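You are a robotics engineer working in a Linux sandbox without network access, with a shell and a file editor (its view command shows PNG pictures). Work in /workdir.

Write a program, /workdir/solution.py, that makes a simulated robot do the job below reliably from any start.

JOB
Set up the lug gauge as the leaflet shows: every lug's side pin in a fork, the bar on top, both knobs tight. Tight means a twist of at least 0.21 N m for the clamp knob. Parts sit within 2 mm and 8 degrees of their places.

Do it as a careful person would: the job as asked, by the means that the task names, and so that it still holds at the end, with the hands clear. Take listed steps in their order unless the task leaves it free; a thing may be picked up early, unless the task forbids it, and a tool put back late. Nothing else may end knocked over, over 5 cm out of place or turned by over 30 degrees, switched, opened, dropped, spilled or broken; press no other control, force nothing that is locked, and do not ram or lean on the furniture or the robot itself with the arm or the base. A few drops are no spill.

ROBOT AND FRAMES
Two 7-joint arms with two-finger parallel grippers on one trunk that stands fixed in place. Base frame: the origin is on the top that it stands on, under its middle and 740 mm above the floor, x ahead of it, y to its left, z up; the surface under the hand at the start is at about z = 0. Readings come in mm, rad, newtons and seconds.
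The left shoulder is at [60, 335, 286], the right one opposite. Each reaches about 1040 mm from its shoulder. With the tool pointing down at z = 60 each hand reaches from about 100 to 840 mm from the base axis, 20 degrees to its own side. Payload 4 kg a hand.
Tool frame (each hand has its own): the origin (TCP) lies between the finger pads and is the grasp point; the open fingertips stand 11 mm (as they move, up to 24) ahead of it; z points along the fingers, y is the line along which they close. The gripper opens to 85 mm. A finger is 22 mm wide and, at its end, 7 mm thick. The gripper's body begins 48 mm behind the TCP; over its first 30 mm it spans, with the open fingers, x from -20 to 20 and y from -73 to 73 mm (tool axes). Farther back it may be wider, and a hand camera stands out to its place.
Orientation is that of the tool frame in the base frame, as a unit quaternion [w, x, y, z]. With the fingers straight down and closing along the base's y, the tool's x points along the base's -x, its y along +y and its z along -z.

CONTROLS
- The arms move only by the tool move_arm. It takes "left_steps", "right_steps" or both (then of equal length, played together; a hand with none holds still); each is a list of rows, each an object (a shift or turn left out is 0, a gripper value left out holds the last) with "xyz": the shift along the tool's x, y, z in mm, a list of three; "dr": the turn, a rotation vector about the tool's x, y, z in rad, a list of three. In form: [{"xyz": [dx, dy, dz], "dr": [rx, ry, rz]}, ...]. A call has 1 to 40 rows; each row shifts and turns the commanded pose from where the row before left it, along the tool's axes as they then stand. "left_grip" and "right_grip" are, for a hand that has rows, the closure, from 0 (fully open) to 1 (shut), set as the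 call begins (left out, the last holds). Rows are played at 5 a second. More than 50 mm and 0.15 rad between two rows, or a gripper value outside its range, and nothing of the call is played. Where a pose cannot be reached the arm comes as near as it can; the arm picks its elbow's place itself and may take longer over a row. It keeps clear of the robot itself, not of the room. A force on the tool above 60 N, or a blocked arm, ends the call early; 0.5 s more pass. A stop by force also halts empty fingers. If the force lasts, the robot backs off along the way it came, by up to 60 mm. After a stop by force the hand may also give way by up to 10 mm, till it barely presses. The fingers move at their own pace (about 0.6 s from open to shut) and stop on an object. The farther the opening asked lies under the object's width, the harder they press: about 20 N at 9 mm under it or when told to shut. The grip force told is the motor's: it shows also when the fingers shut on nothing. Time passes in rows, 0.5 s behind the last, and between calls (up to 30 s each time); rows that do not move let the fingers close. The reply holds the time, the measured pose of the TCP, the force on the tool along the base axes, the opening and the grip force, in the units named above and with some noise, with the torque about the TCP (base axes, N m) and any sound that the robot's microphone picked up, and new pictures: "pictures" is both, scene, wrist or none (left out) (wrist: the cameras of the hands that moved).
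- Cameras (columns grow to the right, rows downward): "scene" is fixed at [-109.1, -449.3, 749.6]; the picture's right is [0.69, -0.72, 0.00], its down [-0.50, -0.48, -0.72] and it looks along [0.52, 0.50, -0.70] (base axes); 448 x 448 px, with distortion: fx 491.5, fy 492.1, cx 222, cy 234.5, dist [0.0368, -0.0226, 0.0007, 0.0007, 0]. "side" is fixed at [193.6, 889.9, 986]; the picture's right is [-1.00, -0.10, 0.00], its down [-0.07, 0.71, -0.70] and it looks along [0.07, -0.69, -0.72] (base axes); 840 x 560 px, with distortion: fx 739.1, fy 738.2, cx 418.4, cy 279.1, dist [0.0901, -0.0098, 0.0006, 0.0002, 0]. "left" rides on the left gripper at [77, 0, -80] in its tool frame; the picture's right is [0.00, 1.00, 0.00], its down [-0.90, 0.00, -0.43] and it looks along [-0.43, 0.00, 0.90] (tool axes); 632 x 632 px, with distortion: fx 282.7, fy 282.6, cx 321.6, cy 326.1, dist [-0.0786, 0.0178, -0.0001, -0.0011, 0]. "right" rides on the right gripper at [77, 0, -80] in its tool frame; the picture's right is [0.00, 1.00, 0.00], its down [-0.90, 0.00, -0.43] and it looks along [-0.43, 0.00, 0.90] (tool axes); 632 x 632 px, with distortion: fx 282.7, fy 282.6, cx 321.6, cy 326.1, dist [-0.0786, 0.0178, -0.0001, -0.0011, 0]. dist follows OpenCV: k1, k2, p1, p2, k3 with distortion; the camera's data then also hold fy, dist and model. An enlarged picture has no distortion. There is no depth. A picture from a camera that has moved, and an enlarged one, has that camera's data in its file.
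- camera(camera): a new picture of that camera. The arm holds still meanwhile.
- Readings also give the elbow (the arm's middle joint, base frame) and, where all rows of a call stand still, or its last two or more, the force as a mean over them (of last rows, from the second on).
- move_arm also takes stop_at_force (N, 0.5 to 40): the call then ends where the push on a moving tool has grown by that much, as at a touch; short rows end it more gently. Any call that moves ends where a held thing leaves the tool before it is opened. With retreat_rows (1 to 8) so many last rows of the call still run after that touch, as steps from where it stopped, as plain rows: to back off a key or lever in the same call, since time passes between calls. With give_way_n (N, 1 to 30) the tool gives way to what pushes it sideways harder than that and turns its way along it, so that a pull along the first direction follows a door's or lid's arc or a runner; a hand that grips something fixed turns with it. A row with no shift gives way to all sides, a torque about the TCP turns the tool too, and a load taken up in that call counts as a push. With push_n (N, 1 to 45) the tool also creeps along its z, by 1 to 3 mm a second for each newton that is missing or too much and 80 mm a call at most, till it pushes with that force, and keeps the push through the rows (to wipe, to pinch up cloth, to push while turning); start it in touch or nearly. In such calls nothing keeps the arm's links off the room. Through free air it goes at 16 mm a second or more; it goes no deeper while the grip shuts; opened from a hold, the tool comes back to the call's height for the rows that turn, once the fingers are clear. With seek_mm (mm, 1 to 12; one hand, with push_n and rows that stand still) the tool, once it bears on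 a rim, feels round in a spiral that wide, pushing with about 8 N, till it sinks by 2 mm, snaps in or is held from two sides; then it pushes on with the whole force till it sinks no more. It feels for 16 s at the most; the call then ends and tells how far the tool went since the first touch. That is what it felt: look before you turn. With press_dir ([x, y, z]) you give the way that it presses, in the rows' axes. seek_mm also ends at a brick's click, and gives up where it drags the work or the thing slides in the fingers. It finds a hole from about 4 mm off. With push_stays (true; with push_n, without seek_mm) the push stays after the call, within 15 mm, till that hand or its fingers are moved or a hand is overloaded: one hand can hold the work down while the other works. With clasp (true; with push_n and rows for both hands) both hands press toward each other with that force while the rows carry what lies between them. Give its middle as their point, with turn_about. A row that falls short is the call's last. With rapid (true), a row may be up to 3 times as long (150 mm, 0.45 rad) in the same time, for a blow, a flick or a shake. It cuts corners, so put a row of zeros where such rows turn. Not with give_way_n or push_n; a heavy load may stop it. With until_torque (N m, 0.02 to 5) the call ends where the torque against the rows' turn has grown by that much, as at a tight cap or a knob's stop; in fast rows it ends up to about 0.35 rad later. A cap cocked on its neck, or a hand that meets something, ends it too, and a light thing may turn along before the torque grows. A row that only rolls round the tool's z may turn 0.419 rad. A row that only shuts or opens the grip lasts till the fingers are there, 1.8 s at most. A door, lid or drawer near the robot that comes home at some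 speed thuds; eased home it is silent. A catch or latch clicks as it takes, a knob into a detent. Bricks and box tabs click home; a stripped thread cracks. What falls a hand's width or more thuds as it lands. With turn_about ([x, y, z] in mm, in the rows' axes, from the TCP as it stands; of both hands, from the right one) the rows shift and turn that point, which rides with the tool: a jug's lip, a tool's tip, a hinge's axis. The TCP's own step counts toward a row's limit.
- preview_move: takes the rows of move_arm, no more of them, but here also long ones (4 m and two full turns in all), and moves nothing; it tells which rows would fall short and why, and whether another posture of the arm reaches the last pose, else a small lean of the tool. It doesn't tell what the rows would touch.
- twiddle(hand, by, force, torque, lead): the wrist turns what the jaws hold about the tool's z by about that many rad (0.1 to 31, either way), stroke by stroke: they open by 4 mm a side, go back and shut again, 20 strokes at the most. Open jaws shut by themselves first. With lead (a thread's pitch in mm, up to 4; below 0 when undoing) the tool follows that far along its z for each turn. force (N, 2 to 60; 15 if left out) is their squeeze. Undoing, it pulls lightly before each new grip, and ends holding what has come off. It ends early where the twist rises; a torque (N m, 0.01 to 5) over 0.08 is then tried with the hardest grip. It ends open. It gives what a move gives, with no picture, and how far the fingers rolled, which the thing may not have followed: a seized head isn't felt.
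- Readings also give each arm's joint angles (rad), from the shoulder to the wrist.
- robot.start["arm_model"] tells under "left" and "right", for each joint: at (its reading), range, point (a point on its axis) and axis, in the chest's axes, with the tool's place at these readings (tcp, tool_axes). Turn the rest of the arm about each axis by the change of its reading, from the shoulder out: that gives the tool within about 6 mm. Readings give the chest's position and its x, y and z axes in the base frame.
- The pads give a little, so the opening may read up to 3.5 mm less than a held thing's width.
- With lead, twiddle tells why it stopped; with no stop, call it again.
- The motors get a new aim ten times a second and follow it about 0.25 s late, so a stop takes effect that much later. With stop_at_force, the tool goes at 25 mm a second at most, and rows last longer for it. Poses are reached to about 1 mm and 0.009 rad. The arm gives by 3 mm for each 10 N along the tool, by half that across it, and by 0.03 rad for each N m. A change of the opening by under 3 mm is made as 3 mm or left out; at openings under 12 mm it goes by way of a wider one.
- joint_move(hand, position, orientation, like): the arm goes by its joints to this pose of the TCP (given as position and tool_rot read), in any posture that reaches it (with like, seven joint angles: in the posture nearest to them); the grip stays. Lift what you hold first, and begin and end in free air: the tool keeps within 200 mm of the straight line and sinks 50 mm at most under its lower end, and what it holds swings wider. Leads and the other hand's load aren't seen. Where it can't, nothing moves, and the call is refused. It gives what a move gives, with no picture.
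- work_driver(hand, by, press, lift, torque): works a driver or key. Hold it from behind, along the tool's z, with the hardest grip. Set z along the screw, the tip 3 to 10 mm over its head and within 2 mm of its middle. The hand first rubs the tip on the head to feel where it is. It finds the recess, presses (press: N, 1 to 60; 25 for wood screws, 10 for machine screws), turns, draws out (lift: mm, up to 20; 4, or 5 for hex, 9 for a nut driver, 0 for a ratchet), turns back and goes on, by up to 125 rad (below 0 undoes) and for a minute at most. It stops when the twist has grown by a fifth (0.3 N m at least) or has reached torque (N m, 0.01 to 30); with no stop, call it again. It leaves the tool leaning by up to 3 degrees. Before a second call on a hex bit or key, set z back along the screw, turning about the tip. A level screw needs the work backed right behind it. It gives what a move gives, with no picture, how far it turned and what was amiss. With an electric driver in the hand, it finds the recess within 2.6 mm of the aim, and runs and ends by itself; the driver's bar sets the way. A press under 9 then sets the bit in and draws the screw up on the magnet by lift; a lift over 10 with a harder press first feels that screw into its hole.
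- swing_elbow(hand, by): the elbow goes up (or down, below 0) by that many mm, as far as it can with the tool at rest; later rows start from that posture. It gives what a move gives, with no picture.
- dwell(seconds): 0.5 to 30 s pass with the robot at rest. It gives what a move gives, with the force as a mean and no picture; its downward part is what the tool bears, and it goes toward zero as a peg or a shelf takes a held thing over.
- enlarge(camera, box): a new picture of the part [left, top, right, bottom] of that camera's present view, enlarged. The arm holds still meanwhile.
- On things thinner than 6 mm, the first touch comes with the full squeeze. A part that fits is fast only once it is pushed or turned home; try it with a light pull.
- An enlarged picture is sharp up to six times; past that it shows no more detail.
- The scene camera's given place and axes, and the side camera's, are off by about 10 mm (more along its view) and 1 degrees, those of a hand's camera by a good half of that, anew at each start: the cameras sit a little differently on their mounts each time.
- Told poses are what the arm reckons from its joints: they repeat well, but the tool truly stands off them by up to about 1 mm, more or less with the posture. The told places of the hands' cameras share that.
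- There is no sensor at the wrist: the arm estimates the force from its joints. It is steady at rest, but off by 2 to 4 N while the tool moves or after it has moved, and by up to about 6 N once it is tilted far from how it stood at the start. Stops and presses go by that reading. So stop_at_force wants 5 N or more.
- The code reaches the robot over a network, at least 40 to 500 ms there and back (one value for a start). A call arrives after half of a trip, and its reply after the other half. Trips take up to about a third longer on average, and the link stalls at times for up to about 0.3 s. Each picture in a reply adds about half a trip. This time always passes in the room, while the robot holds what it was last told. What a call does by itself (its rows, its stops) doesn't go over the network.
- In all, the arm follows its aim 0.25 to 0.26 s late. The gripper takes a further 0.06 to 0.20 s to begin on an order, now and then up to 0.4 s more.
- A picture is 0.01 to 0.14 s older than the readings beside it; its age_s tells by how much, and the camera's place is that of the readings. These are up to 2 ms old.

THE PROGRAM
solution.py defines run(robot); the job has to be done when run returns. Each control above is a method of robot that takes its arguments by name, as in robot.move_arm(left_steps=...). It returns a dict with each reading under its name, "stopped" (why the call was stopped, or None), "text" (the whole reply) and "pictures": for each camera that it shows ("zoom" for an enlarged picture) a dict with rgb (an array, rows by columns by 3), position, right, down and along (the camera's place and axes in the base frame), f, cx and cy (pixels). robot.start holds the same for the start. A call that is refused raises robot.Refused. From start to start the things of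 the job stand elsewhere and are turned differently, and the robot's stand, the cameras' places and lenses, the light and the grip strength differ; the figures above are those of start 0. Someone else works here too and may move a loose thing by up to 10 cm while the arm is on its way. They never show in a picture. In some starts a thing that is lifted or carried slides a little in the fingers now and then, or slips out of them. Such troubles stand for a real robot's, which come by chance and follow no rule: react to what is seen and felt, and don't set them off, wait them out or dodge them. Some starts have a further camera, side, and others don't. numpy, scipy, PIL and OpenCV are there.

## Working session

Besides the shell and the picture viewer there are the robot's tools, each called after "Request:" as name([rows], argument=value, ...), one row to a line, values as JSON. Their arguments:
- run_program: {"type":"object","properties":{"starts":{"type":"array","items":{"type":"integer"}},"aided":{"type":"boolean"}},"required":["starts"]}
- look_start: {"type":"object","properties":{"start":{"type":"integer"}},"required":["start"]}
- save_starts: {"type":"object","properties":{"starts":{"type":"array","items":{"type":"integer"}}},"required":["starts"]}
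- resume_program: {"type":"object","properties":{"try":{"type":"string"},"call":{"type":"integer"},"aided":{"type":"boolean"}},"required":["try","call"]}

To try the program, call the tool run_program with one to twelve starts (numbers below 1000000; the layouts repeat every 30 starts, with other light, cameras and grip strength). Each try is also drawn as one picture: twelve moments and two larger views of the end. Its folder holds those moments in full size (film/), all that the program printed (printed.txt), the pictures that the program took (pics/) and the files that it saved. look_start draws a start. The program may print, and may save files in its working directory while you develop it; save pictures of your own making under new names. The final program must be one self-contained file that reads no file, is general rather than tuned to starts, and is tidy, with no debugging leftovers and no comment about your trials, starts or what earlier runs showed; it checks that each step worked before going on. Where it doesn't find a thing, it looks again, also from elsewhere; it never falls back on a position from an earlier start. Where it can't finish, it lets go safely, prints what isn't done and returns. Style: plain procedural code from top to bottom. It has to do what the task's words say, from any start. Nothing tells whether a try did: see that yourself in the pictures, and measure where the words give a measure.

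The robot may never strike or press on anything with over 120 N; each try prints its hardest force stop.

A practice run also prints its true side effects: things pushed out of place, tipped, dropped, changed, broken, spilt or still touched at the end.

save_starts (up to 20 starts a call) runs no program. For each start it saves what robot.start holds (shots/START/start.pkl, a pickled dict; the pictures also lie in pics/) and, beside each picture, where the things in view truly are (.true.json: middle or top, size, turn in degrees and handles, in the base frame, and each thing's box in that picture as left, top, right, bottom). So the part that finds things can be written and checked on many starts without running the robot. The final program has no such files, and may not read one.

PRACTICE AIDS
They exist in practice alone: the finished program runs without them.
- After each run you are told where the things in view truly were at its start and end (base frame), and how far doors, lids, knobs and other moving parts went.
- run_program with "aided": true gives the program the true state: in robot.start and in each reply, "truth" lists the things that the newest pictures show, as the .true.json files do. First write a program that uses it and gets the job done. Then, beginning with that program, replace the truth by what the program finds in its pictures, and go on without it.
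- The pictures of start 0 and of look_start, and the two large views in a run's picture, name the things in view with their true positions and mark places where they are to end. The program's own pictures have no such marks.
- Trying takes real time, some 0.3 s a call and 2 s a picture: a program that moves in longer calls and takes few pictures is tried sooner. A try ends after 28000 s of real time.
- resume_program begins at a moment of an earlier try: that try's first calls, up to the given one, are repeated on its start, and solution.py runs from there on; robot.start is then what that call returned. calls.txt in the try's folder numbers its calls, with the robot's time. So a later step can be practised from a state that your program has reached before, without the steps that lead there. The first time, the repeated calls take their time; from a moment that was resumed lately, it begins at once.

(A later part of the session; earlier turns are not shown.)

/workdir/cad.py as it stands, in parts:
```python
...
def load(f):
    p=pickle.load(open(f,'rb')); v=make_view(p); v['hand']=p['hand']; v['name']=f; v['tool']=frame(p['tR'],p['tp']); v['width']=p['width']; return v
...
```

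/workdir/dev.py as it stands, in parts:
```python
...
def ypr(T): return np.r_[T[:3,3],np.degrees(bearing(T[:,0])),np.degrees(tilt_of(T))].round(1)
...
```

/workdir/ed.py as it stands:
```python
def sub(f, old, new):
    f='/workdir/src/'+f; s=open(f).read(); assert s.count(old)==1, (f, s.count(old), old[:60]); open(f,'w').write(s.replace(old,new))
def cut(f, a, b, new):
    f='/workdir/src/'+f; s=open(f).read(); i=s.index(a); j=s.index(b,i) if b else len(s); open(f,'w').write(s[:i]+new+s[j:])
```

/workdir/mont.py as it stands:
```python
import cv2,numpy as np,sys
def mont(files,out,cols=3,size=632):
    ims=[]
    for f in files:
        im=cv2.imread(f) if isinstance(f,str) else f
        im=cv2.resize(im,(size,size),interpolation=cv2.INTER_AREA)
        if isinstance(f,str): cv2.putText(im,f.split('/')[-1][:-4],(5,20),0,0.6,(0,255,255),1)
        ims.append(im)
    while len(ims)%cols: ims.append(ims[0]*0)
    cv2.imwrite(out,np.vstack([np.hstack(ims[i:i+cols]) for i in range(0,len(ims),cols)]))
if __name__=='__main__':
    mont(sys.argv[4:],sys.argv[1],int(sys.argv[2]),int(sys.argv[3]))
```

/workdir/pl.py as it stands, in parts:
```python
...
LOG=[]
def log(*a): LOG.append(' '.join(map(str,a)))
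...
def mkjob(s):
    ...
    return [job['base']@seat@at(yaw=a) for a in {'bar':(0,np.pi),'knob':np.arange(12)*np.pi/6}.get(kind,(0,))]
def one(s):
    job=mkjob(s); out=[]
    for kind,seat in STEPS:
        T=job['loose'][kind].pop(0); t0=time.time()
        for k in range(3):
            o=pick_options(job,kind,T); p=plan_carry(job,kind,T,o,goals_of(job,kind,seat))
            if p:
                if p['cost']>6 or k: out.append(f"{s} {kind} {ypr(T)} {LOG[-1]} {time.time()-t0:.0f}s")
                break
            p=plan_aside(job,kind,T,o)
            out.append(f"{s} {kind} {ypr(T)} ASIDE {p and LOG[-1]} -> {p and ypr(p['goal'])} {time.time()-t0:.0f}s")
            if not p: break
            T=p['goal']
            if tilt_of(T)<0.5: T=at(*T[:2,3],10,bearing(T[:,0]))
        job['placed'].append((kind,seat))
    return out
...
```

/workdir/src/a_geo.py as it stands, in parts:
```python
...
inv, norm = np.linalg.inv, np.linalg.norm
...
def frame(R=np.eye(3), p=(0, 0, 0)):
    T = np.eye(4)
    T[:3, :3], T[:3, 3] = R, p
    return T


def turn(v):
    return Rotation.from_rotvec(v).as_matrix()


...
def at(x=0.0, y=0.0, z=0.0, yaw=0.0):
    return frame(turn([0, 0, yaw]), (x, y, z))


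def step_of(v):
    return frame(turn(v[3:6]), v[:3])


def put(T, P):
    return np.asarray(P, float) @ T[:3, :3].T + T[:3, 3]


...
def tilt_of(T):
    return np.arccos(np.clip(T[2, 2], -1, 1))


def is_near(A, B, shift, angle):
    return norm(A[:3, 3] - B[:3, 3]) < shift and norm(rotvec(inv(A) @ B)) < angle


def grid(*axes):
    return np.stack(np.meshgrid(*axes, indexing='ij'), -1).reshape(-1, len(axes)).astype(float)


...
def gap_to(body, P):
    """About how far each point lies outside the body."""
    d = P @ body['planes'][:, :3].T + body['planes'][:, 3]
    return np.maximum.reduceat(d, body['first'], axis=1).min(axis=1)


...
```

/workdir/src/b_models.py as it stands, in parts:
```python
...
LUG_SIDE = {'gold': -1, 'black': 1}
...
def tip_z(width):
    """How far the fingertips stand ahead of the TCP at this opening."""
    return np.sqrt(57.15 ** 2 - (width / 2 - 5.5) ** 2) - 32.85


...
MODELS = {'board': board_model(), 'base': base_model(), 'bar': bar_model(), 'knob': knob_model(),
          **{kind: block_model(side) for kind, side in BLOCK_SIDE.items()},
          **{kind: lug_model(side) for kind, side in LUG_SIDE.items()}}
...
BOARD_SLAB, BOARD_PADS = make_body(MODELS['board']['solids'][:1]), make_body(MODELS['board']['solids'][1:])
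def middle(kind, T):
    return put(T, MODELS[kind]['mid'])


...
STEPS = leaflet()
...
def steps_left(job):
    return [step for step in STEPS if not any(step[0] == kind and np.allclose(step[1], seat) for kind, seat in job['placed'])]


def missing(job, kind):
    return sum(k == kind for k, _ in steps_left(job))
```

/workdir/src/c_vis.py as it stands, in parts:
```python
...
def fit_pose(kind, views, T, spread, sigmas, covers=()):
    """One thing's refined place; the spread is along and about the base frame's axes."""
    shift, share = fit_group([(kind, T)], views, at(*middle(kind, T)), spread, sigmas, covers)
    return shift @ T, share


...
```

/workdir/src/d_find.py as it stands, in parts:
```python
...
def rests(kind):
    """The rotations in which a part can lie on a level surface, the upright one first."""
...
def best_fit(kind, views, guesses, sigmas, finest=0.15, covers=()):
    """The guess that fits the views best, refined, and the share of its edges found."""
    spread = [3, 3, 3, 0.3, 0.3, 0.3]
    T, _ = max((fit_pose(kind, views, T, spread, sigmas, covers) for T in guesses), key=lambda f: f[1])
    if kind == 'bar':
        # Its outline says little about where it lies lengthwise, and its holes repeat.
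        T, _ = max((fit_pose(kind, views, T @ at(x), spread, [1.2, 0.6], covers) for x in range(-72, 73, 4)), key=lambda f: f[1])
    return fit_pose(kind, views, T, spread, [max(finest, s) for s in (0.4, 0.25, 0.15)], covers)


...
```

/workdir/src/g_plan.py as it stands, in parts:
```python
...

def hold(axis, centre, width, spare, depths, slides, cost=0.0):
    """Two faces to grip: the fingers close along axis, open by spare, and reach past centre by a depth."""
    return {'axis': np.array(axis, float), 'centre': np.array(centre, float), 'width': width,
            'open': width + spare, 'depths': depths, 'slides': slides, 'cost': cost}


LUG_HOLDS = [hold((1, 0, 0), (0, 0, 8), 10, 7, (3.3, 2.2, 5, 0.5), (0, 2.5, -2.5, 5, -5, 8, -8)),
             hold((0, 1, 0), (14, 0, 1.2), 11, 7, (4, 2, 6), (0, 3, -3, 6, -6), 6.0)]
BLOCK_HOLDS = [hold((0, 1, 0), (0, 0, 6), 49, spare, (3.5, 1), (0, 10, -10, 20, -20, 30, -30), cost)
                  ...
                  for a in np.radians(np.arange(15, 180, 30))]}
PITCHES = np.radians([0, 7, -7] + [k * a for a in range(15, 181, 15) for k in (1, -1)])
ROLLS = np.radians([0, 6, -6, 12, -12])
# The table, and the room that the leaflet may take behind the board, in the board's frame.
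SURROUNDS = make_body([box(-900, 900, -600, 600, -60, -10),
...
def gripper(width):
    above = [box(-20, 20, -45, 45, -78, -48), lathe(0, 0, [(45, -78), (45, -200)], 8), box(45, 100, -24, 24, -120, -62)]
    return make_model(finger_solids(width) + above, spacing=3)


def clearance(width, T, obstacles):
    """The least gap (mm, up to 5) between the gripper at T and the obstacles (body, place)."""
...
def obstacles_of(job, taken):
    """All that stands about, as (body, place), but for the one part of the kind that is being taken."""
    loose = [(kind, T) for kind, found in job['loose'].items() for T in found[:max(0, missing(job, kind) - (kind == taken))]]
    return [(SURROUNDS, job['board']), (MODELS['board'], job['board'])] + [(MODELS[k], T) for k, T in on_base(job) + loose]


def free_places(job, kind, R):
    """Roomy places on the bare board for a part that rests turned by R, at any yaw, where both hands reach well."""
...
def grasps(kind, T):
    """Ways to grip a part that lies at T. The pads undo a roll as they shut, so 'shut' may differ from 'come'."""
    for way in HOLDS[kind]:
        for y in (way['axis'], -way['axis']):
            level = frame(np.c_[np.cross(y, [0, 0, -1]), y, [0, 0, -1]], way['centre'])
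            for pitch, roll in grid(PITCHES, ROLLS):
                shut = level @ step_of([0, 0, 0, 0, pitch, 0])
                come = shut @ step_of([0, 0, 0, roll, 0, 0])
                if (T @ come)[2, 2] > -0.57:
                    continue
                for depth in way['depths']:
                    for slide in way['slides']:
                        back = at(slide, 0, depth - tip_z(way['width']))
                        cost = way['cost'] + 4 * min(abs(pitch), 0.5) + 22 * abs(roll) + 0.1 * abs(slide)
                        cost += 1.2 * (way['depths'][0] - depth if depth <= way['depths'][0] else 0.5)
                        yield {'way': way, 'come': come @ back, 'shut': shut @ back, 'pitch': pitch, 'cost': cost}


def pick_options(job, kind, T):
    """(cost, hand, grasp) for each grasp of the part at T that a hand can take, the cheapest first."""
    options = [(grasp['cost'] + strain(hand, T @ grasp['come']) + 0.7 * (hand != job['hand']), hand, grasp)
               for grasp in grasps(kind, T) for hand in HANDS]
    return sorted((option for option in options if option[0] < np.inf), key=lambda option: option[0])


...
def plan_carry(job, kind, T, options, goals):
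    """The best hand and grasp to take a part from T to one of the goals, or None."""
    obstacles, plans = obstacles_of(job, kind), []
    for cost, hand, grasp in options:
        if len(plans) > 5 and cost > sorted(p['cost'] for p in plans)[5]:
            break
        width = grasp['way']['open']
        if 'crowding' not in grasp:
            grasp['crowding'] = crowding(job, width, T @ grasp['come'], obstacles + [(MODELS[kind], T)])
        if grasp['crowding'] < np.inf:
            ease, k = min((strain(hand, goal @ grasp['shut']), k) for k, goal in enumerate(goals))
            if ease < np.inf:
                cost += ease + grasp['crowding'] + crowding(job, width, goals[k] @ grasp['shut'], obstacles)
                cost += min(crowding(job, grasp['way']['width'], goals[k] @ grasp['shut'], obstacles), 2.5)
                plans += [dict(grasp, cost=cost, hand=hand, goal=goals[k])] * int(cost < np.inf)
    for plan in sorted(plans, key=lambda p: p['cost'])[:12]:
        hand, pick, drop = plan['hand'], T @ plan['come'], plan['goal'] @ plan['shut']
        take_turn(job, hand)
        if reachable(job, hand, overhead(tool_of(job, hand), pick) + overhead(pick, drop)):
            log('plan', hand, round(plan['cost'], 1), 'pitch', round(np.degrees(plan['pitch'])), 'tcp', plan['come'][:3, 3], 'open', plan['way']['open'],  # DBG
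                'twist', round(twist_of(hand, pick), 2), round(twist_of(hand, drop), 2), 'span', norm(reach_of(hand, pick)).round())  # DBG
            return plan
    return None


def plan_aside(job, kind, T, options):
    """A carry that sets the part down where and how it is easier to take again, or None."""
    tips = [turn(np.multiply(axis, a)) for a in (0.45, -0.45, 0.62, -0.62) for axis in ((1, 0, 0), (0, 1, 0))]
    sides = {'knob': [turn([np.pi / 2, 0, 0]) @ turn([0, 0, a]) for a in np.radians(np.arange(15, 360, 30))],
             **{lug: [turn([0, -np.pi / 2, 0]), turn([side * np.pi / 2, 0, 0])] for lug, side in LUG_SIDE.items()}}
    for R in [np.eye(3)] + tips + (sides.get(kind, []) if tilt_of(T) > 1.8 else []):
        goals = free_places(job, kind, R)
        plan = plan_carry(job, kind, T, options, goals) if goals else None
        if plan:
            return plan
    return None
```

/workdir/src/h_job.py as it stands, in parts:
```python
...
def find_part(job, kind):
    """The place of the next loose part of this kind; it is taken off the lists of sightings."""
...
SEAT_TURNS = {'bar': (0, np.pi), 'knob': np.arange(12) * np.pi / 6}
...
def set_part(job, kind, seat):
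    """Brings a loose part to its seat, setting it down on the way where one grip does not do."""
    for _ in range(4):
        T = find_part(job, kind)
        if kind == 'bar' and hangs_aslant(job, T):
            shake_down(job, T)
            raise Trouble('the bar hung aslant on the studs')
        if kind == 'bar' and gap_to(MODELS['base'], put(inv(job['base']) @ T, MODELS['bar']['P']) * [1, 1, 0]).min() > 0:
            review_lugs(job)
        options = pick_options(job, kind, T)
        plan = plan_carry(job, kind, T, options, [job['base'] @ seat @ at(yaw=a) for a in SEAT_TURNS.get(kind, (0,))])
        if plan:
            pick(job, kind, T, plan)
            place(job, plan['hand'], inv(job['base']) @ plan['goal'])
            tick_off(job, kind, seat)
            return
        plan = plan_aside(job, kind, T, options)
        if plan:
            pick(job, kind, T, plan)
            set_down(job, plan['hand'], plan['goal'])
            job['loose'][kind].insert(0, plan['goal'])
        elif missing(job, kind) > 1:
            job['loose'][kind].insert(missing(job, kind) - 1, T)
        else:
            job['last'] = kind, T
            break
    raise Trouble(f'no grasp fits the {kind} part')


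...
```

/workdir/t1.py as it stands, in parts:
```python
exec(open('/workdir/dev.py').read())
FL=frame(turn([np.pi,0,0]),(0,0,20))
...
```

```bash
cd /workdir && cp -r src src_bak7 && python - <<'E'
from ed import *
sub('g_plan.py',"""    for R in [np.eye(3)] + tips + (sides.get(kind, []) if tilt_of(T) > 1.8 else []):
        goals = free_places(job, kind, R)
""","""    halfway = [tip @ side for tip in tips[:5] for side in sides.get(kind, []) if tilt_of(T) > 1.8]
    for R in tips + halfway:
        goals = free_places(job, kind, R)
""")
sub('g_plan.py',"""    tips = [turn(np.multiply(axis, a)) for a in""","""    tips = [np.eye(3)] + [turn(np.multiply(axis, a)) for a in""")
sub('d_find.py',"""    return fit_pose(kind, views, T, spread, [max(finest, s) for s in (0.4, 0.25, 0.15)], covers)
""","""    # A knob turned over shows the same edges, and its hub besides.
    twins = [T, T @ frame(turn([np.pi, 0, 0]), (0, 0, 20))] if kind == 'knob' else [T]
    fits = [fit_pose(kind, views, U, spread, [max(finest, s) for s in (0.4, 0.25, 0.15)], covers) for U in twins]
    return max(fits, key=lambda f: f[1] - 0.035 * f[0][2, 2])
""")
E
for r in 83 86 89; do grep -n "no grasp\|^close.* 14[0-9]\.\|mark" runs/035_start$r/log.txt | grep -B2 -m1 "no grasp"; done
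cat > t2.py <<'E'
exec(open('/workdir/pl.py').read().split("def mkjob")[0])
def goals_of(job,kind,seat):
    return [job['base']@seat@at(yaw=a) for a in SEAT_TURNS.get(kind,(0,))]
def one(a):
    run,m=a
    job=pickle.load(open(f'runs/{run}/mark{m}.pkl','rb'))[0]
    d=int([l for l in open(f'runs/{run}/log.txt') if l.startswith(f'mark step {m} ')][0].split()[-1])
    kind,seat=steps_left(job)[0]
    for f in sorted(glob.glob(f'runs/{run}/d*_close_{kind}.pkl')):
        if int(f.split('/d')[-1][:3])>d:
            T=pickle.load(open(f,'rb'))['things'][0][1]
            if 2.3<tilt_of(T)<2.7: break
    job['loose'][kind]=[U for U in job['loose'][kind] if norm((middle(kind,U)-middle(kind,T))[:2])>12]
    t0=time.time(); o=pick_options(job,kind,T); p=plan_carry(job,kind,T,o,goals_of(job,kind,seat)) or plan_aside(job,kind,T,o)
    return run,kind,ypr(T),p and (LOG[-1],ypr(p['goal']),p['goal'][2,:3]),time.time()-t0
if __name__=='__main__':
    with Pool(2) as P:
        for o in P.imap(one,[a.split(':') for a in sys.argv[1:]]): print(*o)
E
```

```text
199:mark step 333 d 73
203:close black right [ 409.7 -256.5   24.3  -83.7  143.3] 0.6
204:TROUBLE no grasp fits the black part 783.4
198:mark step 316 d 69
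204:close black right [ 307.  -164.    23.4 -122.1  143.5] 0.53
205:TROUBLE no grasp fits the black part 657.8
145:mark step 238 d 50
147:close gold left [251.2 169.8  24.1  79.1 143.3] 0.62
148:TROUBLE no grasp fits the gold part 513.8
```

```bash
cd /workdir && python t2.py 035_start83:333 035_start86:316 035_start89:238
```

```text
035_start83 black [ 409.7 -256.5   24.3  -83.7  143.3] None 6.232568025588989
035_start86 black [ 307.  -164.    23.4 -122.1  143.5] None 7.797991991043091
035_start89 gold [251.2 169.8  24.1  79.1 143.3] None 6.53031325340271
```

```bash
cd /workdir && cat > t3.py <<'E'
exec(open('/workdir/t2.py').read().split("if __name__")[0].replace("    t0=time.time(); o=","    return job,kind,T\n    t0=time.time(); o="))
import collections
for a in (('035_start83',333),('035_start86',316),('035_start89',238)):
    job,kind,T=one(a); o=pick_options(job,kind,T); obs=obstacles_of(job,kind)
    print(kind,ypr(T),-T[2,:3],len(o))
    best={}
    for c,h,g in o:
        key=(int(g['way']['axis'][1]),tuple(g['shut'][:3,2].round(2)))
        if 'gap' not in g: g['gap']=clearance(g['way']['open'],T@g['come'],obs),clearance(g['way']['open'],T@g['come'],[(MODELS[kind],T)])
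        if key not in best or min(g['gap'])>min(best[key][0]): best[key]=(g['gap'],round(c,1),h,g['come'][:3,3])
    for k in sorted(best):
        if k[0]==1 or min(best[k][0])>0: print(k[0],np.array(k[1]),np.array(best[k][0]),*best[k][1:])
E
python t3.py
```

```text
black [ 409.7 -256.5   24.3  -83.7  143.3] [0.48 0.36 0.8 ] 2514
1 [-0.26  0.    0.97] [-1.06  2.63] 16.8 right [ 13.85  -4.64 -21.42]
1 [-0.  0.  1.] [0.05 2.54] 16.2 right [  8.    -4.64 -20.61]
1 [0.26 0.   0.97] [-0.18  0.3 ] 15.5 right [  5.46  -4.64 -19.09]
1 [0.5  0.   0.87] [0.6  2.74] 13.1 right [  5.51  -2.33 -19.51]
1 [0.71 0.   0.71] [0.01 2.51] 13.6 right [  2.56  -2.33 -18.72]
1 [0.87 0.   0.5 ] [-0.89  0.97] 16.1 right [ -1.89  -4.64 -14.9 ]
1 [0.97 0.   0.26] [-1.36 -0.26] 17.4 left [ -5.52  -4.64 -10.24]
black [ 307.  -164.    23.4 -122.1  143.5] [0.48 0.36 0.8 ] 3368
1 [-0.26  0.    0.97] [-1.98  2.63] 26.7 left [ 13.85  -4.64 -21.42]
1 [0. 0. 1.] [-0.86  2.54] 19.8 left [  8.    -4.64 -20.61]
1 [0.26 0.   0.97] [ 0.36 -0.21] 16.5 left [  2.56  -4.64 -18.32]
1 [0.5  0.   0.87] [1.12 1.24] 15.1 right [  3.09  -4.64 -17.69]
1 [0.71 0.   0.71] [0.47 2.07] 15.8 right [  2.82  -4.64 -18.47]
1 [0.87 0.   0.5 ] [-0.76  0.97] 16.1 right [ -1.89  -4.64 -14.9 ]
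1 [0.97 0.   0.26] [-1.89 -0.26] 17.7 left [ -5.52  -4.64 -10.24]
gold [251.2 169.8  24.1  79.1 143.3] [ 0.48 -0.36  0.8 ] 2655
1 [-0.  0.  1.] [-0.25  2.54] 26.2 right [  8.     4.64 -20.61]
1 [0.26 0.   0.97] [0.2 0.3] 19.3 right [  5.46   4.64 -19.09]
1 [0.5  0.   0.87] [1.85 2.07] 16.1 right [  5.69   4.64 -19.19]
1 [0.71 0.   0.71] [1.12 2.07] 15.8 left [  2.82   4.64 -18.47]
1 [0.87 0.   0.5 ] [-0.11  0.97] 16.1 left [ -1.89   4.64 -14.9 ]
1 [0.97 0.   0.26] [-1.24 -0.26] 17.4 right [ -5.52   4.64 -10.24]
```

```bash
cd /workdir && python - <<'E'
from ed import *
sub('g_plan.py',"""(0, 3, -3, 6, -6), 6.0)]""","""(0, 3, -3, 6, -6), 6.0),
             hold((0, 1, 0), (0, 0, 6.63), 11, 6, (-3.5,), (4, -4, 7, -7), 7.0)]""")
cut('g_plan.py',"    for R in tips + halfway:","    return None\n@@",'') if 0 else None
sub('g_plan.py',"""    for R in tips + halfway:
        goals = free_places(job, kind, R)
""","""    for R in tips + halfway + [T[:3, :3]]:
        goals = [place for place in free_places(job, kind, R) if not is_near(place, T, 60, 1.0)]
""")
E
python t3.py; python t2.py 035_start83:333 035_start86:316 035_start89:238
```

```text
black [ 409.7 -256.5   24.3  -83.7  143.3] [0.48 0.36 0.8 ] 2903
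1 [-0.26  0.    0.97] [2.35 1.92] 13.0 right [  3.29  -2.91 -21.11]
1 [-0.  0.  1.] [3.92 1.83] 12.7 right [ -7.    -2.91 -21.02]
1 [0.26 0.   0.97] [4.09 1.92] 12.3 right [-11.02  -2.91 -19.04]
1 [0.5  0.   0.87] [4.29 1.83] 12.1 right [-19.89  -2.91 -13.81]
1 [0.71 0.   0.71] [3.72 1.92] 12.0 right [-22.38  -2.91 -10.09]
1 [0.87 0.   0.5 ] [4.98 1.83] 12.3 right [-21.94  -2.91 -10.66]
1 [0.97 0.   0.26] [3.13 1.92] 13.6 left [-25.67  -2.91  -4.39]
black [ 307.  -164.    23.4 -122.1  143.5] [0.48 0.36 0.8 ] 3762
1 [-0.26  0.    0.97] [3.92 1.92] 20.4 left [  0.39  -2.91 -21.89]
1 [0. 0. 1.] [4.   1.83] 14.5 left [ -4.    -2.91 -21.02]
1 [0.26 0.   0.97] [5.   1.92] 12.7 left [-11.02  -2.91 -19.04]
1 [0.5  0.   0.87] [5.   1.83] 11.8 right [-10.36  -2.91 -19.31]
1 [0.71 0.   0.71] [4.29 1.92] 12.0 right [-22.38  -2.91 -10.09]
1 [0.87 0.   0.5 ] [2.05 1.83] 12.6 right [-20.44  -2.91 -13.26]
1 [0.97 0.   0.26] [4.04 1.92] 14.2 left [-24.89  -2.91  -7.29]
gold [251.2 169.8  24.1  79.1 143.3] [ 0.48 -0.36  0.8 ] 2877
1 [-0.  0.  1.] [4.66 1.83] 22.1 right [ -4.     2.91 -21.02]
1 [0.26 0.   0.97] [5.   1.92] 15.1 right [-11.02   2.91 -19.04]
1 [0.5  0.   0.87] [1.85 2.07] 16.1 right [  5.69   4.64 -19.19]
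1 [0.71 0.   0.71] [5.   1.92] 12.0 left [-22.38   2.91 -10.09]
1 [0.87 0.   0.5 ] [4.91 1.83] 12.3 left [-21.94   2.91 -10.66]
1 [0.97 0.   0.26] [2.82 1.92] 13.6 right [-25.67   2.91  -4.39]
035_start83 black [ 409.7 -256.5   24.3  -83.7  143.3] ('plan left 12.6 pitch -135 tcp [-22.49   0.   -10.2 ] open 17 twist -0.61 0.06 span 550.0', array([278.2,   1.9,  23.7, -56.6, 143.3]), array([-0.48, -0.36, -0.8 ])) 13.19985556602478
035_start86 black [ 307.  -164.    23.4 -122.1  143.5] ('plan right 11.8 pitch 150 tcp [-17.36   0.   -15.45] open 17 twist -0.2 -1.68 span 308.0', array([296.7,   3.8,  23.6, 148.1, 143.5]), array([-0.48, -0.36, -0.8 ])) 13.99587607383728
035_start89 gold [251.2 169.8  24.1  79.1 143.3] ('plan left 12.0 pitch 135 tcp [-22.49   0.   -10.2 ] open 17 twist -0.23 -0.53 span 271.0', array([225.4,   4.6,  23.8,  48.8, 143.3]), array([-0.48,  0.36, -0.8 ])) 10.69981575012207
```

```bash
cd /workdir && cat > t4.py <<'E'
exec(open('/workdir/dev.py').read())
m=MODELS['black']; print([(-R[2]).round(2) for R in rests('black')])
def floor_gap(width,G,d):
    d=np.array(d)/norm(d); return (m['corners']@d).max()-(put(G,gripper(width)['corners'])@d).max()
d0=(0.48,0.36,0.8)
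for a in (0,7,15,22):
  for x in (-4,-2,0,2,4):
    t=np.array([-np.sin(np.radians(a)),0,np.cos(np.radians(a))]); y=np.array([0,-1.,0]); X=np.cross(y,t)
    G=frame(np.c_[X,y,t],(0,0,6.63)); back=at(-x,0,-3.5-tip_z(11))
    out=[]
    for roll in (0,12,20):
        best=max(((floor_gap(17,C,d0),np.degrees(np.arccos(C[:3,2]@d0))) for C in [G@step_of([0,0,0,np.radians(k*roll),0,0])@back for k in (1,-1)]))
        out+=best
    for tilt in (15,26,31):
        d=(-np.cos(np.radians(tilt)),0,np.sin(np.radians(tilt))); out+=[floor_gap(17,G@back,d),np.degrees(np.arccos(t@d))]
    print(a,x,np.round(out,1))
E
python t4.py
```

```text
[array([-0., -0., -1.]), array([-0.42,  0.43,  0.8 ]), array([ 0.52, -0.1 ,  0.85]), array([0.46, 0.4 , 0.79]), array([0.49, 0.87, 0.  ]), array([-1., -0., -0.]), array([-0., -1., -0.])]
0 -4 [  2.4  36.9   5.2  31.    7.1  29.  -71.2  75.  -47.6  64.  -36.3  59. ]
0 -2 [  1.4  36.9   4.2  31.    6.1  29.  -69.3  75.  -45.8  64.  -34.5  59. ]
0 0 [  0.5  36.9   3.3  31.    5.2  29.  -67.3  75.  -44.   64.  -32.8  59. ]
0 2 [ -0.5  36.9   2.3  31.    4.2  29.  -65.4  75.  -42.2  64.  -31.1  59. ]
0 4 [ -1.5  36.9   1.4  31.    3.3  29.  -63.5  75.  -40.4  64.  -29.4  59. ]
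7 -4 [  1.5  42.6   4.1  37.4   5.9  35.5 -56.8  68.  -31.8  57.  -20.   52. ]
7 -2 [  0.3  42.6   3.   37.4   4.7  35.5 -54.9  68.  -30.1  57.  -18.5  52. ]
7 0 [ -0.8  42.6   1.8  37.4   3.6  35.5 -53.1  68.  -28.5  57.  -16.9  52. ]
7 2 [ -2.   42.6   0.7  37.4   2.5  35.5 -51.2  68.  -26.8  57.  -15.3  52. ]
7 4 [ -3.1  42.6  -0.5  37.4   1.3  35.5 -49.4  68.  -25.1  57.  -13.7  52. ]
15 -4 [  0.5  49.6   2.9  44.8   4.5  42.9 -39.2  60.  -13.1  49.   -1.2  44. ]
15 -2 [ -0.8  49.6   1.5  44.8   3.1  42.9 -37.4  60.  -11.6  49.    0.2  44. ]
15 0 [ -2.2  49.6   0.2  44.8   1.8  42.9 -35.7  60.  -10.1  49.    1.6  44. ]
15 2 [ -3.5  49.6  -1.2  44.8   0.5  42.9 -34.   60.   -8.6  49.    3.   44. ]
15 4 [ -4.9  49.6  -2.5  44.8  -0.9  42.9 -32.2  60.   -7.   49.    4.4  44. ]
22 -4 [ -0.3  55.8   1.8  51.4   3.2  49.4 -23.   53.   -0.9  42.    0.5  37. ]
22 -2 [ -1.8  55.8   0.3  51.4   1.7  49.4 -21.4  53.    0.5  42.    1.7  37. ]
22 0 [ -3.3  55.8  -1.2  51.4   0.2  49.4 -19.8  53.    1.8  42.    2.9  37. ]
22 2 [ -4.8  55.8  -2.7  51.4  -1.3  49.4 -18.2  53.    3.1  42.    4.1  37. ]
22 4 [ -6.3  55.8  -4.2  51.4  -2.7  49.4 -16.6  53.    4.5  42.    5.3  37. ]
```

```bash
cd /workdir && sed -i 's/y=np.array(\[0,-1.,0\])/y=np.array([0,1.,0])/' t4.py && python t4.py
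```

```text
[array([-0., -0., -1.]), array([-0.42,  0.43,  0.8 ]), array([ 0.52, -0.1 ,  0.85]), array([0.46, 0.4 , 0.79]), array([0.49, 0.87, 0.  ]), array([-1., -0., -0.]), array([-0., -1., -0.])]
0 -4 [-1.5 36.9  1.4 31.   3.3 29.  -6.2 75.   1.8 64.   2.5 59. ]
0 -2 [-0.5 36.9  2.3 31.   4.2 29.  -8.1 75.  -0.  64.   0.8 59. ]
0 0 [  0.5  36.9   3.3  31.    5.2  29.  -10.1  75.   -1.8  64.   -0.9  59. ]
0 2 [  1.4  36.9   4.2  31.    6.1  29.  -12.   75.   -3.6  64.   -2.7  59. ]
0 4 [  2.4  36.9   5.2  31.    7.1  29.  -13.9  75.   -5.4  64.   -4.4  59. ]
7 -4 [-3.1 42.6 -0.5 37.4  1.3 35.5  0.9 68.   2.6 57.   3.3 52. ]
7 -2 [-2.  42.6  0.7 37.4  2.5 35.5 -1.  68.   0.9 57.   1.8 52. ]
7 0 [-0.8 42.6  1.8 37.4  3.6 35.5 -2.8 68.  -0.8 57.   0.2 52. ]
7 2 [ 0.3 42.6  3.  37.4  4.7 35.5 -4.7 68.  -2.5 57.  -1.4 52. ]
7 4 [ 1.5 42.6  4.1 37.4  5.9 35.5 -6.6 68.  -4.1 57.  -3.  52. ]
15 -4 [-11.8  49.6  -3.   44.8  -0.9  42.9   1.7  60.    3.6  49.    4.4  44. ]
15 -2 [-10.5  49.6  -1.6  44.8   0.5  42.9   0.   60.    2.1  49.    3.   44. ]
15 0 [-9.2 49.6 -0.3 44.8  1.8 42.9 -1.7 60.   0.5 49.   1.6 44. ]
15 2 [-7.8 49.6  1.  44.8  3.1 42.9 -3.5 60.  -1.  49.   0.2 44. ]
15 4 [-6.5 49.6  2.4 44.8  4.5 42.9 -5.2 60.  -2.5 49.  -1.2 44. ]
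22 -4 [-27.3  55.8 -18.7  51.4 -14.2  49.4   2.6  53.    4.5  42.    5.3  37. ]
22 -2 [-25.8  55.8 -17.2  51.4 -12.7  49.4   1.   53.    3.1  42.    4.1  37. ]
22 0 [-24.3  55.8 -15.7  51.4 -11.2  49.4  -0.6  53.    1.8  42.    2.9  37. ]
22 2 [-22.9  55.8 -14.2  51.4  -9.7  49.4  -2.2  53.    0.5  42.    1.7  37. ]
22 4 [-21.4  55.8 -12.8  51.4  -8.2  49.4  -3.8  53.   -0.9  42.    0.5  37. ]
```

```bash
cd /workdir && python - <<'E'
from ed import *
sub('g_plan.py','''def hold(axis, centre, width, spare, depths, slides, cost=0.0):
    """Two faces to grip: the fingers close along axis, open by spare, and reach past centre by a depth."""
    return {'axis': np.array(axis, float), 'centre': np.array(centre, float), 'width': width,
            'open': width + spare, 'depths': depths, 'slides': slides, 'cost': cost}
''','''def hold(axis, centre, width, spare, depths, slides, cost=0.0, least_pitch=0.0):
    """Two faces to grip: the fingers close along axis, open by spare, and reach past centre by a depth."""
    return {'axis': np.array(axis, float), 'centre': np.array(centre, float), 'width': width, 'open': width + spare,
            'depths': depths, 'slides': slides, 'cost': cost, 'pitches': PITCHES[np.abs(PITCHES) >= least_pitch]}
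''')
P='''PITCHES = np.radians([0, 7, -7] + [k * a for a in range(15, 181, 15) for k in (1, -1)])
ROLLS = np.radians([0, 6, -6, 12, -12])
'''
sub('g_plan.py',P,'')
sub('g_plan.py','LUG_HOLDS = [hold(',P+'LUG_HOLDS = [hold(')
sub('g_plan.py','(4, -4, 7, -7), 7.0)]','(0, 3, -3, 6, -6), 7.0, 2.5)]')
sub('g_plan.py',"grid(PITCHES, ROLLS)","grid(way['pitches'], ROLLS)")
s=open('src/g_plan.py').read()
s=s[:s.index('def plan_aside')]+'''def plan_aside(job, kind, T, options):
    """A carry that sets the part down where and how it is easier to take again, or None.

    It is stood upright if that can be done, a part on its head is turned halfway, or else it is only moved.
    Where the hand cannot lean far enough, the part is let go tipped and settles by itself.
    """
    tips = [turn(np.multiply(axis, a)) for a in (0.45, -0.45, 0.62, -0.62) for axis in ((1, 0, 0), (0, 1, 0))]
    sides = HALFWAY.get(kind, []) if tilt_of(T) > 1.8 else []
    rests = [(R, 0) for R in [np.eye(3)] + tips + sides] + [(tip @ R, 6) for tip in tips[:4] for R in [np.eye(3)] + sides[:1]]
    for R, height in rests + [(T[:3, :3], 0)]:
        goals = [at(z=height) @ place for place in free_places(job, kind, R) if not is_near(place, T, 60, 1.0)]
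        plan = plan_carry(job, kind, T, options, goals) if goals else None
        if plan:
            return plan
    return None
'''
s=s.replace("rests = [(R, 0)","lies = [(R, 0)").replace("in rests + [","in lies + [")
s=s.replace("# The table, and the room that","""HALFWAY = {'knob': [turn([np.pi / 2, 0, 0]) @ turn([0, 0, a]) for a in np.radians(np.arange(15, 360, 30))],
           **{lug: [turn([0, -np.pi / 2, 0]), turn([-side * np.pi / 2, 0, 0])] for lug, side in LUG_SIDE.items()}}
# The table, and the room that""").replace("turn([-side * np.pi / 2","turn([side * np.pi / 2")
open('src/g_plan.py','w').write(s)
E
cat > t5.py <<'E'
exec(open('/workdir/pl.py').read().split("def one(s)")[0])
def settle_rest(kind,G,job):
    d=-G[2,:3]; R0=max(rests(kind),key=lambda R:-R[2]@d); d1=-R0[2]
    R=G[:3,:3]@Rotation.align_vectors([d],[d1])[0].as_matrix()
    T=frame(R,G[:3,3]); T[2,3]+=10-put(T,MODELS[kind]['corners'])[:,2].min(); return T
def one(a):
    kind,ri,seed=a; rng=np.random.default_rng(seed*100+ri); job=mkjob(int(rng.integers(30))); t0=time.time()
    for k,seat in STEPS:
        job['loose'][k].pop(0)
        if k==kind and missing(job,k)==1: break
        job['placed'].append((k,seat))
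    while True:
        T=job['board']@at(rng.uniform(-250,250),rng.uniform(-125,100),0,rng.uniform(0,7))@frame(rests(kind)[ri]); T=settle_rest(kind,T,job)
        if min(gap_to(b,put(inv(p)@T,MODELS[kind]['P'])).min() for b,p in [(BOARD_PADS,job['board'])]+obstacles_of(job,kind)[2:])>1: break
    out=[str(ypr(T))]
    for k in range(6):
        o=pick_options(job,kind,T); p=plan_carry(job,kind,T,o,goals_of(job,kind,seat))
        if p: out.append(f"OK {p['cost']:.0f}"); break
        p=plan_aside(job,kind,T,o)
        if not p: out.append('STUCK'); break
        T=settle_rest(kind,p['goal'],job); out.append(f"{(-p['goal'][2,:3]).round(1)+0} c{p['cost']:.0f}")
    else: out.append('LOOP')
    return f"{kind} {(-rests(kind)[ri][2]).round(1)+0} "+' > '.join(out)+f' {time.time()-t0:.0f}s'
if __name__=='__main__':
    kind=sys.argv[1]; ris=eval(sys.argv[2]); n=int(sys.argv[3])
    with Pool(2) as P:
        for o in P.imap(one,[(kind,r,s) for r in ris for s in range(n)]): print(o.replace('  ',' '),flush=True)
E
python t2.py 035_start83:333 035_start86:316 035_start89:238; python t5.py black "range(1,7)" 6 2>&1 | grep -v Warn
```

```text
035_start83 black [ 409.7 -256.5   24.3  -83.7  143.3] ('plan right 14.0 pitch 165 tcp [  4.3   0.  -21. ] open 17 twist -0.97 -1.71 span 290.0', array([279. ,  18.2,  25.4,  -2.9, 115.8]), array([ 0.9 ,  0.  , -0.43])) 8.448343753814697
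035_start86 black [ 307.  -164.    23.4 -122.1  143.5] ('plan left 21.5 pitch 165 tcp [  1.4    0.   -21.78] open 17 twist -0.65 1.64 span 611.0', array([293.2,  11.5,  25.4,   0.2, 115.8]), array([ 0.9 ,  0.  , -0.43])) 9.904414176940918
035_start89 gold [251.2 169.8  24.1  79.1 143.3] ('plan right 12.1 pitch -150 tcp [-13.9    0.   -17.45] open 17 twist 0.16 -1.26 span 512.0', array([223.5,  82.5,  23.8, -11.2, 143.3]), array([-0.48,  0.36, -0.8 ])) 7.066528797149658
black [-0.4 0.4 0.8] [202.4 -85.2 23.4 12.5 142.7] > [-1. 0. 0.] c10 > [-0.4 0. -0.9] c10 > OK 3 37s
black [-0.4 0.4 0.8] [442.6 282.8 23.4 -19.3 142.7] > [-1. 0. 0.] c14 > [-0.4 0. -0.9] c10 > OK 3 25s
black [-0.4 0.4 0.8] [374.2 -9.  23.4 14.1 142.7] > [-0.9 0.  0.4] c11 > [-0.4 0. -0.9] c10 > OK 3 32s
black [-0.4 0.4 0.8] [263.2 279.9 23.4  3.8 142.7] > [-1. 0. 0.] c10 > [-0.4 0. -0.9] c10 > OK 3 40s
black [-0.4 0.4 0.8] [198.1 87.7 23.4 -25.3 142.7] > [-1. 0. 0.] c10 > [-0.4 0. -0.9] c10 > OK 3 50s
black [-0.4 0.4 0.8] [ 331.3 -77.8  23.4 -143.6 142.7] > [-1. 0. 0.] c10 > [-0.4 0. -0.9] c10 > OK 3 45s
black [ 0.5 -0.1 0.8] [ 218.8  -1.1  24.1 -121.  147.7] > [ 0.5 -0.1 0.8] c11 > [ 0.5 -0.1 0.8] c11 > [-0.9 0.  0.4] c14 > [-0.4 0. -0.9] c10 > OK 3 61s
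black [ 0.5 -0.1 0.8] [386.6 56.7 24.1 103.3 147.7] > [ 0.5 -0.1 0.8] c11 > [-0.9 0.  0.4] c14 > [-0.4 0. -0.9] c10 > OK 3 44s
black [ 0.5 -0.1 0.8] [333. 148.8 24.1 -68.5 147.7] > STUCK 11s
black [ 0.5 -0.1 0.8] [240.4 184.3 24.1 -11.5 147.7] > [ 0.5 -0.1 0.8] c11 > [-0.9 0.  0.4] c14 > [-0.4 0. -0.9] c10 > OK 3 40s
black [ 0.5 -0.1 0.8] [ 191.7 -152.9  24.1 128.1 147.7] > [-0.9 0.  0.4] c14 > [-0.4 0. -0.9] c10 > OK 3 26s
black [ 0.5 -0.1 0.8] [200.1 31.  24.1 -2.1 147.7] > [ 0.5 -0.1 0.8] c11 > [-0.9 0.  0.4] c14 > [-0.4 0. -0.9] c10 > OK 3 40s
black [0.5 0.4 0.8] [ 185.3 133.6  23.4 -151.6 142.4] > [-0.9 0.  0.4] c16 > [-0.4 0. -0.9] c10 > OK 3 22s
black [0.5 0.4 0.8] [222. 156.8 23.4 163. 142.4] > [0.5 0.4 0.8] c15 > [0.5 0.4 0.8] c12 > [-0.9 0.  0.4] c19 > [-0.4 0. -0.9] c10 > OK 3 51s
black [0.5 0.4 0.8] [254.7 257.8 23.4 -89.4 142.4] > [-0.9 0.  0.4] c16 > [-0.4 0. -0.9] c10 > OK 3 26s
black [0.5 0.4 0.8] [ 209.2 -127.9  23.4  -7.  142.4] > [-0.9 0.  0.4] c20 > [-0.4 0. -0.9] c10 > OK 3 28s
black [0.5 0.4 0.8] [ 258.9 -25.3  23.4 -155.  142.4] > [-0.9 0.  0.4] c15 > [-0.4 0. -0.9] c10 > OK 3 31s
black [0.5 0.4 0.8] [219.1 -70.6 23.4 148.9 142.4] > [-0.9 0.  0.4] c16 > [-0.4 0. -0.9] c10 > OK 3 31s
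black [0.5 0.9 0. ] [ 269.7 -23.7  24. -157.4  90. ] > [ 0.4 0. -0.9] c15 > OK 4 7s
black [0.5 0.9 0. ] [233.6 -66.1 24. -68.8 90. ] > [ 0.4 0. -0.9] c13 > OK 3 7s
black [0.5 0.9 0. ] [180.4 274.8 24. -95.5 90. ] > [ 0.4 0. -0.9] c13 > OK 3 7s
black [0.5 0.9 0. ] [ 211.4 276.7  24. -104.4  90. ] > [ 0.4 0. -0.9] c13 > OK 3 7s
black [0.5 0.9 0. ] [300.9 -3.2 24. 103.2 90. ] > [ 0.4 0. -0.9] c12 > OK 3 8s
black [0.5 0.9 0. ] [370.6 230.  24. 168.1 90. ] > [ 0.4 0. -0.9] c15 > OK 3 6s
black [-1. 0. 0.] [ 300.9 -224.  15.  24.6  90. ] > [-0.4 0. -0.9] c16 > OK 3 7s
black [-1. 0. 0.] [ 188.3 -227.  15.  111.2  90. ] > [-0.4 0. -0.9] c14 > OK 3 11s
black [-1. 0. 0.] [211.4 59.6 15.  95.5 90. ] > [-0.4 0. -0.9] c10 > OK 3 15s
black [-1. 0. 0.] [335.2 84.1 15. 130.3 90. ] > [-0.6 0. -0.8] c17 > OK 3 8s
black [-1. 0. 0.] [393.9 141.8 15. -96.7 90. ] > [-0.4 0. -0.9] c13 > OK 3 7s
black [-1. 0. 0.] [188.9 -71.7 15. -49.2 90. ] > [-0.4 0. -0.9] c10 > OK 3 17s
black [ 0. -1. 0.] [263.4 157.1 15.5 59.2 90. ] > [ 0. -0.6 -0.8] c15 > OK 3 8s
black [ 0. -1. 0.] [208.6 248.8 15.5 96.2 90. ] > [ 0. -0.4 -0.9] c17 > OK 3 6s
black [ 0. -1. 0.] [ 205.1 -176.7  15.5 -109.9  90. ] > [ 0. -0.4 -0.9] c14 > OK 3 6s
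black [ 0. -1. 0.] [ 218.5 129.6  15.5 -105.2  90. ] > [ 0. -0.4 -0.9] c20 > OK 3 7s
black [ 0. -1. 0.] [ 348.2 -213.6  15.5 -50.5  90. ] > [ 0. -0.4 -0.9] c21 > OK 3 6s
black [ 0. -1. 0.] [ 267.4 -230.8  15.5  81.2  90. ] > [ 0. -0.6 -0.8] c11 > OK 3 7s
```

```bash
cd /workdir && python - <<'E'
from ed import *
s=open('src/g_plan.py').read()
s=s[:s.index("    for R, height in lies")]+'''    for R, height in lies:
        plan = plan_carry(job, kind, T, options, [at(z=height) @ place for place in free_places(job, kind, R)])
        if plan:
            return plan
    swung = [place for place in free_places(job, kind, T[:3, :3]) if is_near(place, at(yaw=1.5) @ T, np.inf, 0.6)]
    return plan_carry(job, kind, T, options, swung)
'''
s=s.replace("or else it is only moved.","or else it is only swung round.")
s=s.replace("""    for cost, hand, grasp in options:
        if len(plans) > 5 and""","""    for cost, hand, grasp in options:
        if not goals or len(plans) > 5 and""")
open('src/g_plan.py','w').write(s)
sub('h_job.py',"""    for _ in range(4):
        T = find_part(job, kind)""","""    for _ in range(7):
        T = find_part(job, kind)""")
E
python - <<'E'
exec(open('/workdir/dev.py').read())
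for k in ('knob','red','bar'): print(k,[(-R[2]).round(1) for R in rests(k)])
E
python t5.py gold "(2,3)" 5 2>&1 | grep -v Warn
```

```text
knob [array([-0., -0., -1.]), array([-1. , -0.3,  0. ]), array([-1. ,  0.3, -0. ]), array([-0.7, -0.7, -0. ]), array([-0.3, -1. , -0. ]), array([ 0.3, -1. , -0. ]), array([ 1. ,  0.3, -0. ]), array([ 0.7,  0.7, -0. ]), array([ 1. , -0.3, -0. ]), array([ 0.7, -0.7,  0. ]), array([ 0., -0.,  1.]), array([ 0.3,  1. , -0. ]), array([-0.3,  1. , -0. ]), array([-0.7,  0.7, -0. ])]
red [array([-0., -0., -1.]), array([-0., -1., -0.]), array([ 1., -0., -0.]), array([ 0.,  1., -0.]), array([-1., -0., -0.]), array([-0. , -0.1,  1. ])]
bar [array([-0., -0., -1.]), array([-0., -1., -0.]), array([ 1., -0., -0.]), array([-1., -0., -0.]), array([ 0.,  1., -0.]), array([ 0., -0.,  1.])]
gold [ 0.5 -0.4 0.8] [218.8 -1.1 23.4 175.5 142.4] > [-0.9 0.  0.4] c15 > [-0.4 0. -0.9] c10 > OK 3 26s
gold [ 0.5 -0.4 0.8] [386.6 56.7 23.4 39.8 142.4] > [ 0.5 -0.4 0.8] c16 > [-0.9 0.  0.4] c16 > [-0.4 0. -0.9] c10 > OK 3 36s
gold [ 0.5 -0.4 0.8] [ 333.  148.8  23.4 -132.  142.4] > STUCK 8s
gold [ 0.5 -0.4 0.8] [240.4 184.3 23.4 -75. 142.4] > [ 0.5 -0.4 0.8] c12 > [ 0.5 -0.4 0.8] c12 > [ 0.5 -0.4 0.8] c12 > [-0.9 0.  0.4] c18 > [-0.4 0. -0.9] c10 > OK 3 65s
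gold [ 0.5 -0.4 0.8] [ 191.7 -152.9  23.4  64.6 142.4] > [-0.9 0.  0.4] c19 > [-0.4 0. -0.9] c10 > OK 3 22s
gold [-0.4 -0.4 0.8] [ 185.3 133.6  23.4 -141.6 142.7] > [-1. 0. 0.] c10 > [-0.4 0. -0.9] c10 > OK 3 49s
gold [-0.4 -0.4 0.8] [222. 156.8 23.4 173. 142.7] > [-1. 0. 0.] c10 > [-0.4 0. -0.9] c10 > OK 3 50s
gold [-0.4 -0.4 0.8] [254.7 257.8 23.4 -79.4 142.7] > [-1. 0. 0.] c10 > [-0.4 0. -0.9] c10 > OK 3 45s
gold [-0.4 -0.4 0.8] [ 209.2 -127.9  23.4  3.  142.7] > [-1. 0. 0.] c11 > [-0.4 0. -0.9] c10 > OK 3 49s
gold [-0.4 -0.4 0.8] [ 191.9 -157.3  23.4 -60.6 142.7] > [-1. 0. 0.] c10 > [-0.4 0. -0.9] c10 > OK 3 46s
```

```bash
cd /workdir && python t5.py knob "(1,10)" 6 2>&1 | grep -v Warn; grep -n "MISS\|TROUBLE\|mark\|posture\|DROP\|^plan" runs/035_start84/log.txt | cut -c1-200 | tail -42
```

```text
knob [-1. -0.3 0. ] [ 202.4 -85.2  24.4 -144.5  90. ] > OK 5 1s
knob [-1. -0.3 0. ] [ 442.6 282.8  24.4 -176.3  90. ] > STUCK 3s
knob [-1. -0.3 0. ] [359.9 261.8 24.4 -65.1 90. ] > OK 6 1s
knob [-1. -0.3 0. ] [ 263.2 279.9  24.4 -153.3  90. ] > [-0.4 0. -0.9] c25 > OK 0 3s
knob [-1. -0.3 0. ] [198.1 87.7 24.4 177.7 90. ] > OK 19 1s
knob [-1. -0.3 0. ] [ 271.2 -172.4  24.4 126.  90. ] > OK 10 1s
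knob [0. 0. 1.] [253.4 -6.5 25.  3.4 180. ] > [-0.2 -0.9 0.4] c8 > OK 10 14s
knob [0. 0. 1.] [ 257. -121.3  25.  -91.3 180. ] > [-0.2 -0.9 0.4] c8 > OK 10 13s
knob [0. 0. 1.] [265.2 -75.7 25. -24.6 180. ] > [0. 0. 1.] c5 > [-0.2 -0.9 0.4] c8 > OK 6 21s
knob [0. 0. 1.] [229.7 115.4 25. -95.6 180. ] > [-0.2 -0.9 0.4] c8 > OK 6 14s
knob [0. 0. 1.] [262.8 182.2 25. -31. 180. ] > [-0.2 -0.9 0.4] c8 > OK 10 8s
knob [0. 0. 1.] [ 231.5 155.8  25. -103.5 180. ] > [-0.2 -0.9 0.4] c8 > OK 10 10s
138:TROUBLE test drop black 461.2
149:mark step 235 d 50
153:plan left 3.8 pitch 0 tcp [ 0.  -2.5 30.1] open 17 twist -0.51 2.41 span 577.0
163:mark step 261 d 58
166:plan left 2.7 pitch 0 tcp [ 0.  -2.5 30.1] open 17 twist 1.11 -0.68 span 496.0
170:DROP black [141.1 -74.9  73.2 -10.9   0.6]
171:TROUBLE test drop black 598.7
182:mark step 299 d 64
185:plan left 14.0 pitch -45 tcp [-4.95 22.12 18.8 ] open 17 twist 1.15 -0.41 span 295.0
188:TROUBLE the fingers met something 689.4
190:posture left [2.065, 0.609, 2.077, 1.878, 2.616, -1.587, -3.051] [-1.187, -0.623, -1.143, 1.827, 2.578, -1.602, -3.03] None
199:mark step 332 d 69
206:preview left hand would fall short: row 38, 39 (row 38: the arm would meet the robot's body; short by 20.0 mm and 0.0 rad; another posture of the arm reaches the last pose)
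207:preview left hand would fall short: row 38, 39 (row 38: the arm would meet the robot's body; short by 20.0 mm and 0.0 rad; another posture of the arm reaches the last pose)
208:plan right 12.7 pitch 60 tcp [31.81  0.   14.95] open 18 twist 1.61 -1.61 span 445.0
214:plan right 8.7 pitch 0 tcp [ 0.  -2.5 30.1] open 17 twist 0.5 0.73 span 396.0
226:mark step 402 d 86
229:plan right 14.4 pitch 45 tcp [-4.95 22.12 18.8 ] open 17 twist 1.12 0.69 span 378.0
235:plan right 2.7 pitch 0 tcp [ 0.  -2.5 30.1] open 17 twist 0.5 0.79 span 395.0
245:mark step 442 d 95
254:plan right 0.0 pitch 0 tcp [ 0.    0.   26.19] open 28 twist 0.78 0.66 span 519.0
266:mark step 478 d 107
269:plan right 0.0 pitch 0 tcp [ 0.   0.  29.6] open 38.8 twist -1.42 -1.31 span 297.0
273:DROP knob [ 75.   11.3  74.2 123.8   0.1]
274:TROUBLE test drop knob 1083.3
281:mark step 516 d 113
285:plan left 0.0 pitch 0 tcp [ 0.   0.  29.6] open 38.8 twist -0.95 -1.28 span 380.0
296:mark step 547 d 121
302:TROUBLE no knob part was found 1257.3
303:posture left [-1.475, -0.241, -2.044, 2.094, 2.876, -0.953, -2.929] [-1.475, -0.241, -2.044, 2.094, 2.876, -0.953, -2.929] None
309:mark step 593 d 131
312:plan left 0.0 pitch 0 tcp [ 0.   0.  29.6] open 38.8 twist -0.27 -1.37 span 458.0
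321:MISS [345.3 -98.9 115.1   0.  180. ] [ 0.41 -0.54  0.26] [0.   0.   0.11] [-1.587, -1.525, -1.141, 1.513, 1.593, -2.002, -3.06] ulder); short by 0.0 mm and 0.105 rad)
333:TROUBLE the arm fell short of its aim 1352.7
339:MISS [345.3 -98.8 114.7  -0.  180. ] [ -6.9  -10.9  -19.34] [-0.    0.    0.08] [-1.548, -1.424, -1.222, 1.543, 1.714, -1.922, -3.058] er); short by 13.0 mm and 0.087 rad)
351:TROUBLE the arm fell short of its aim 1394.2
357:MISS [345.3 -98.9 114.7   0.  180. ] [ -5.76 -10.56 -19.71] [-0.    0.    0.08] [-1.555, -1.442, -1.194, 1.539, 1.695, -1.946, -3.061] der); short by 14.0 mm and 0.087 rad)
369:TROUBLE the arm fell short of its aim 1439.1
375:MISS [345.3 -98.9 114.8   0.  180. ] [ -6.2  -10.68 -18.35] [-0.   -0.    0.08] [-1.552, -1.436, -1.206, 1.541, 1.702, -1.936, -3.058] oulder); short by 13.0 mm and 0.087 rad)
387:TROUBLE the arm fell short of its aim 1484.3
393:MISS [345.3 -98.8 114.9   0.  180. ] [ -6.42 -11.11 -19.69] [-0.01 -0.    0.07] [-1.552, -1.428, -1.215, 1.545, 1.709, -1.929, -3.063] r); short by 13.0 mm and 0.087 rad)
405:TROUBLE the arm fell short of its aim 1523.8
```

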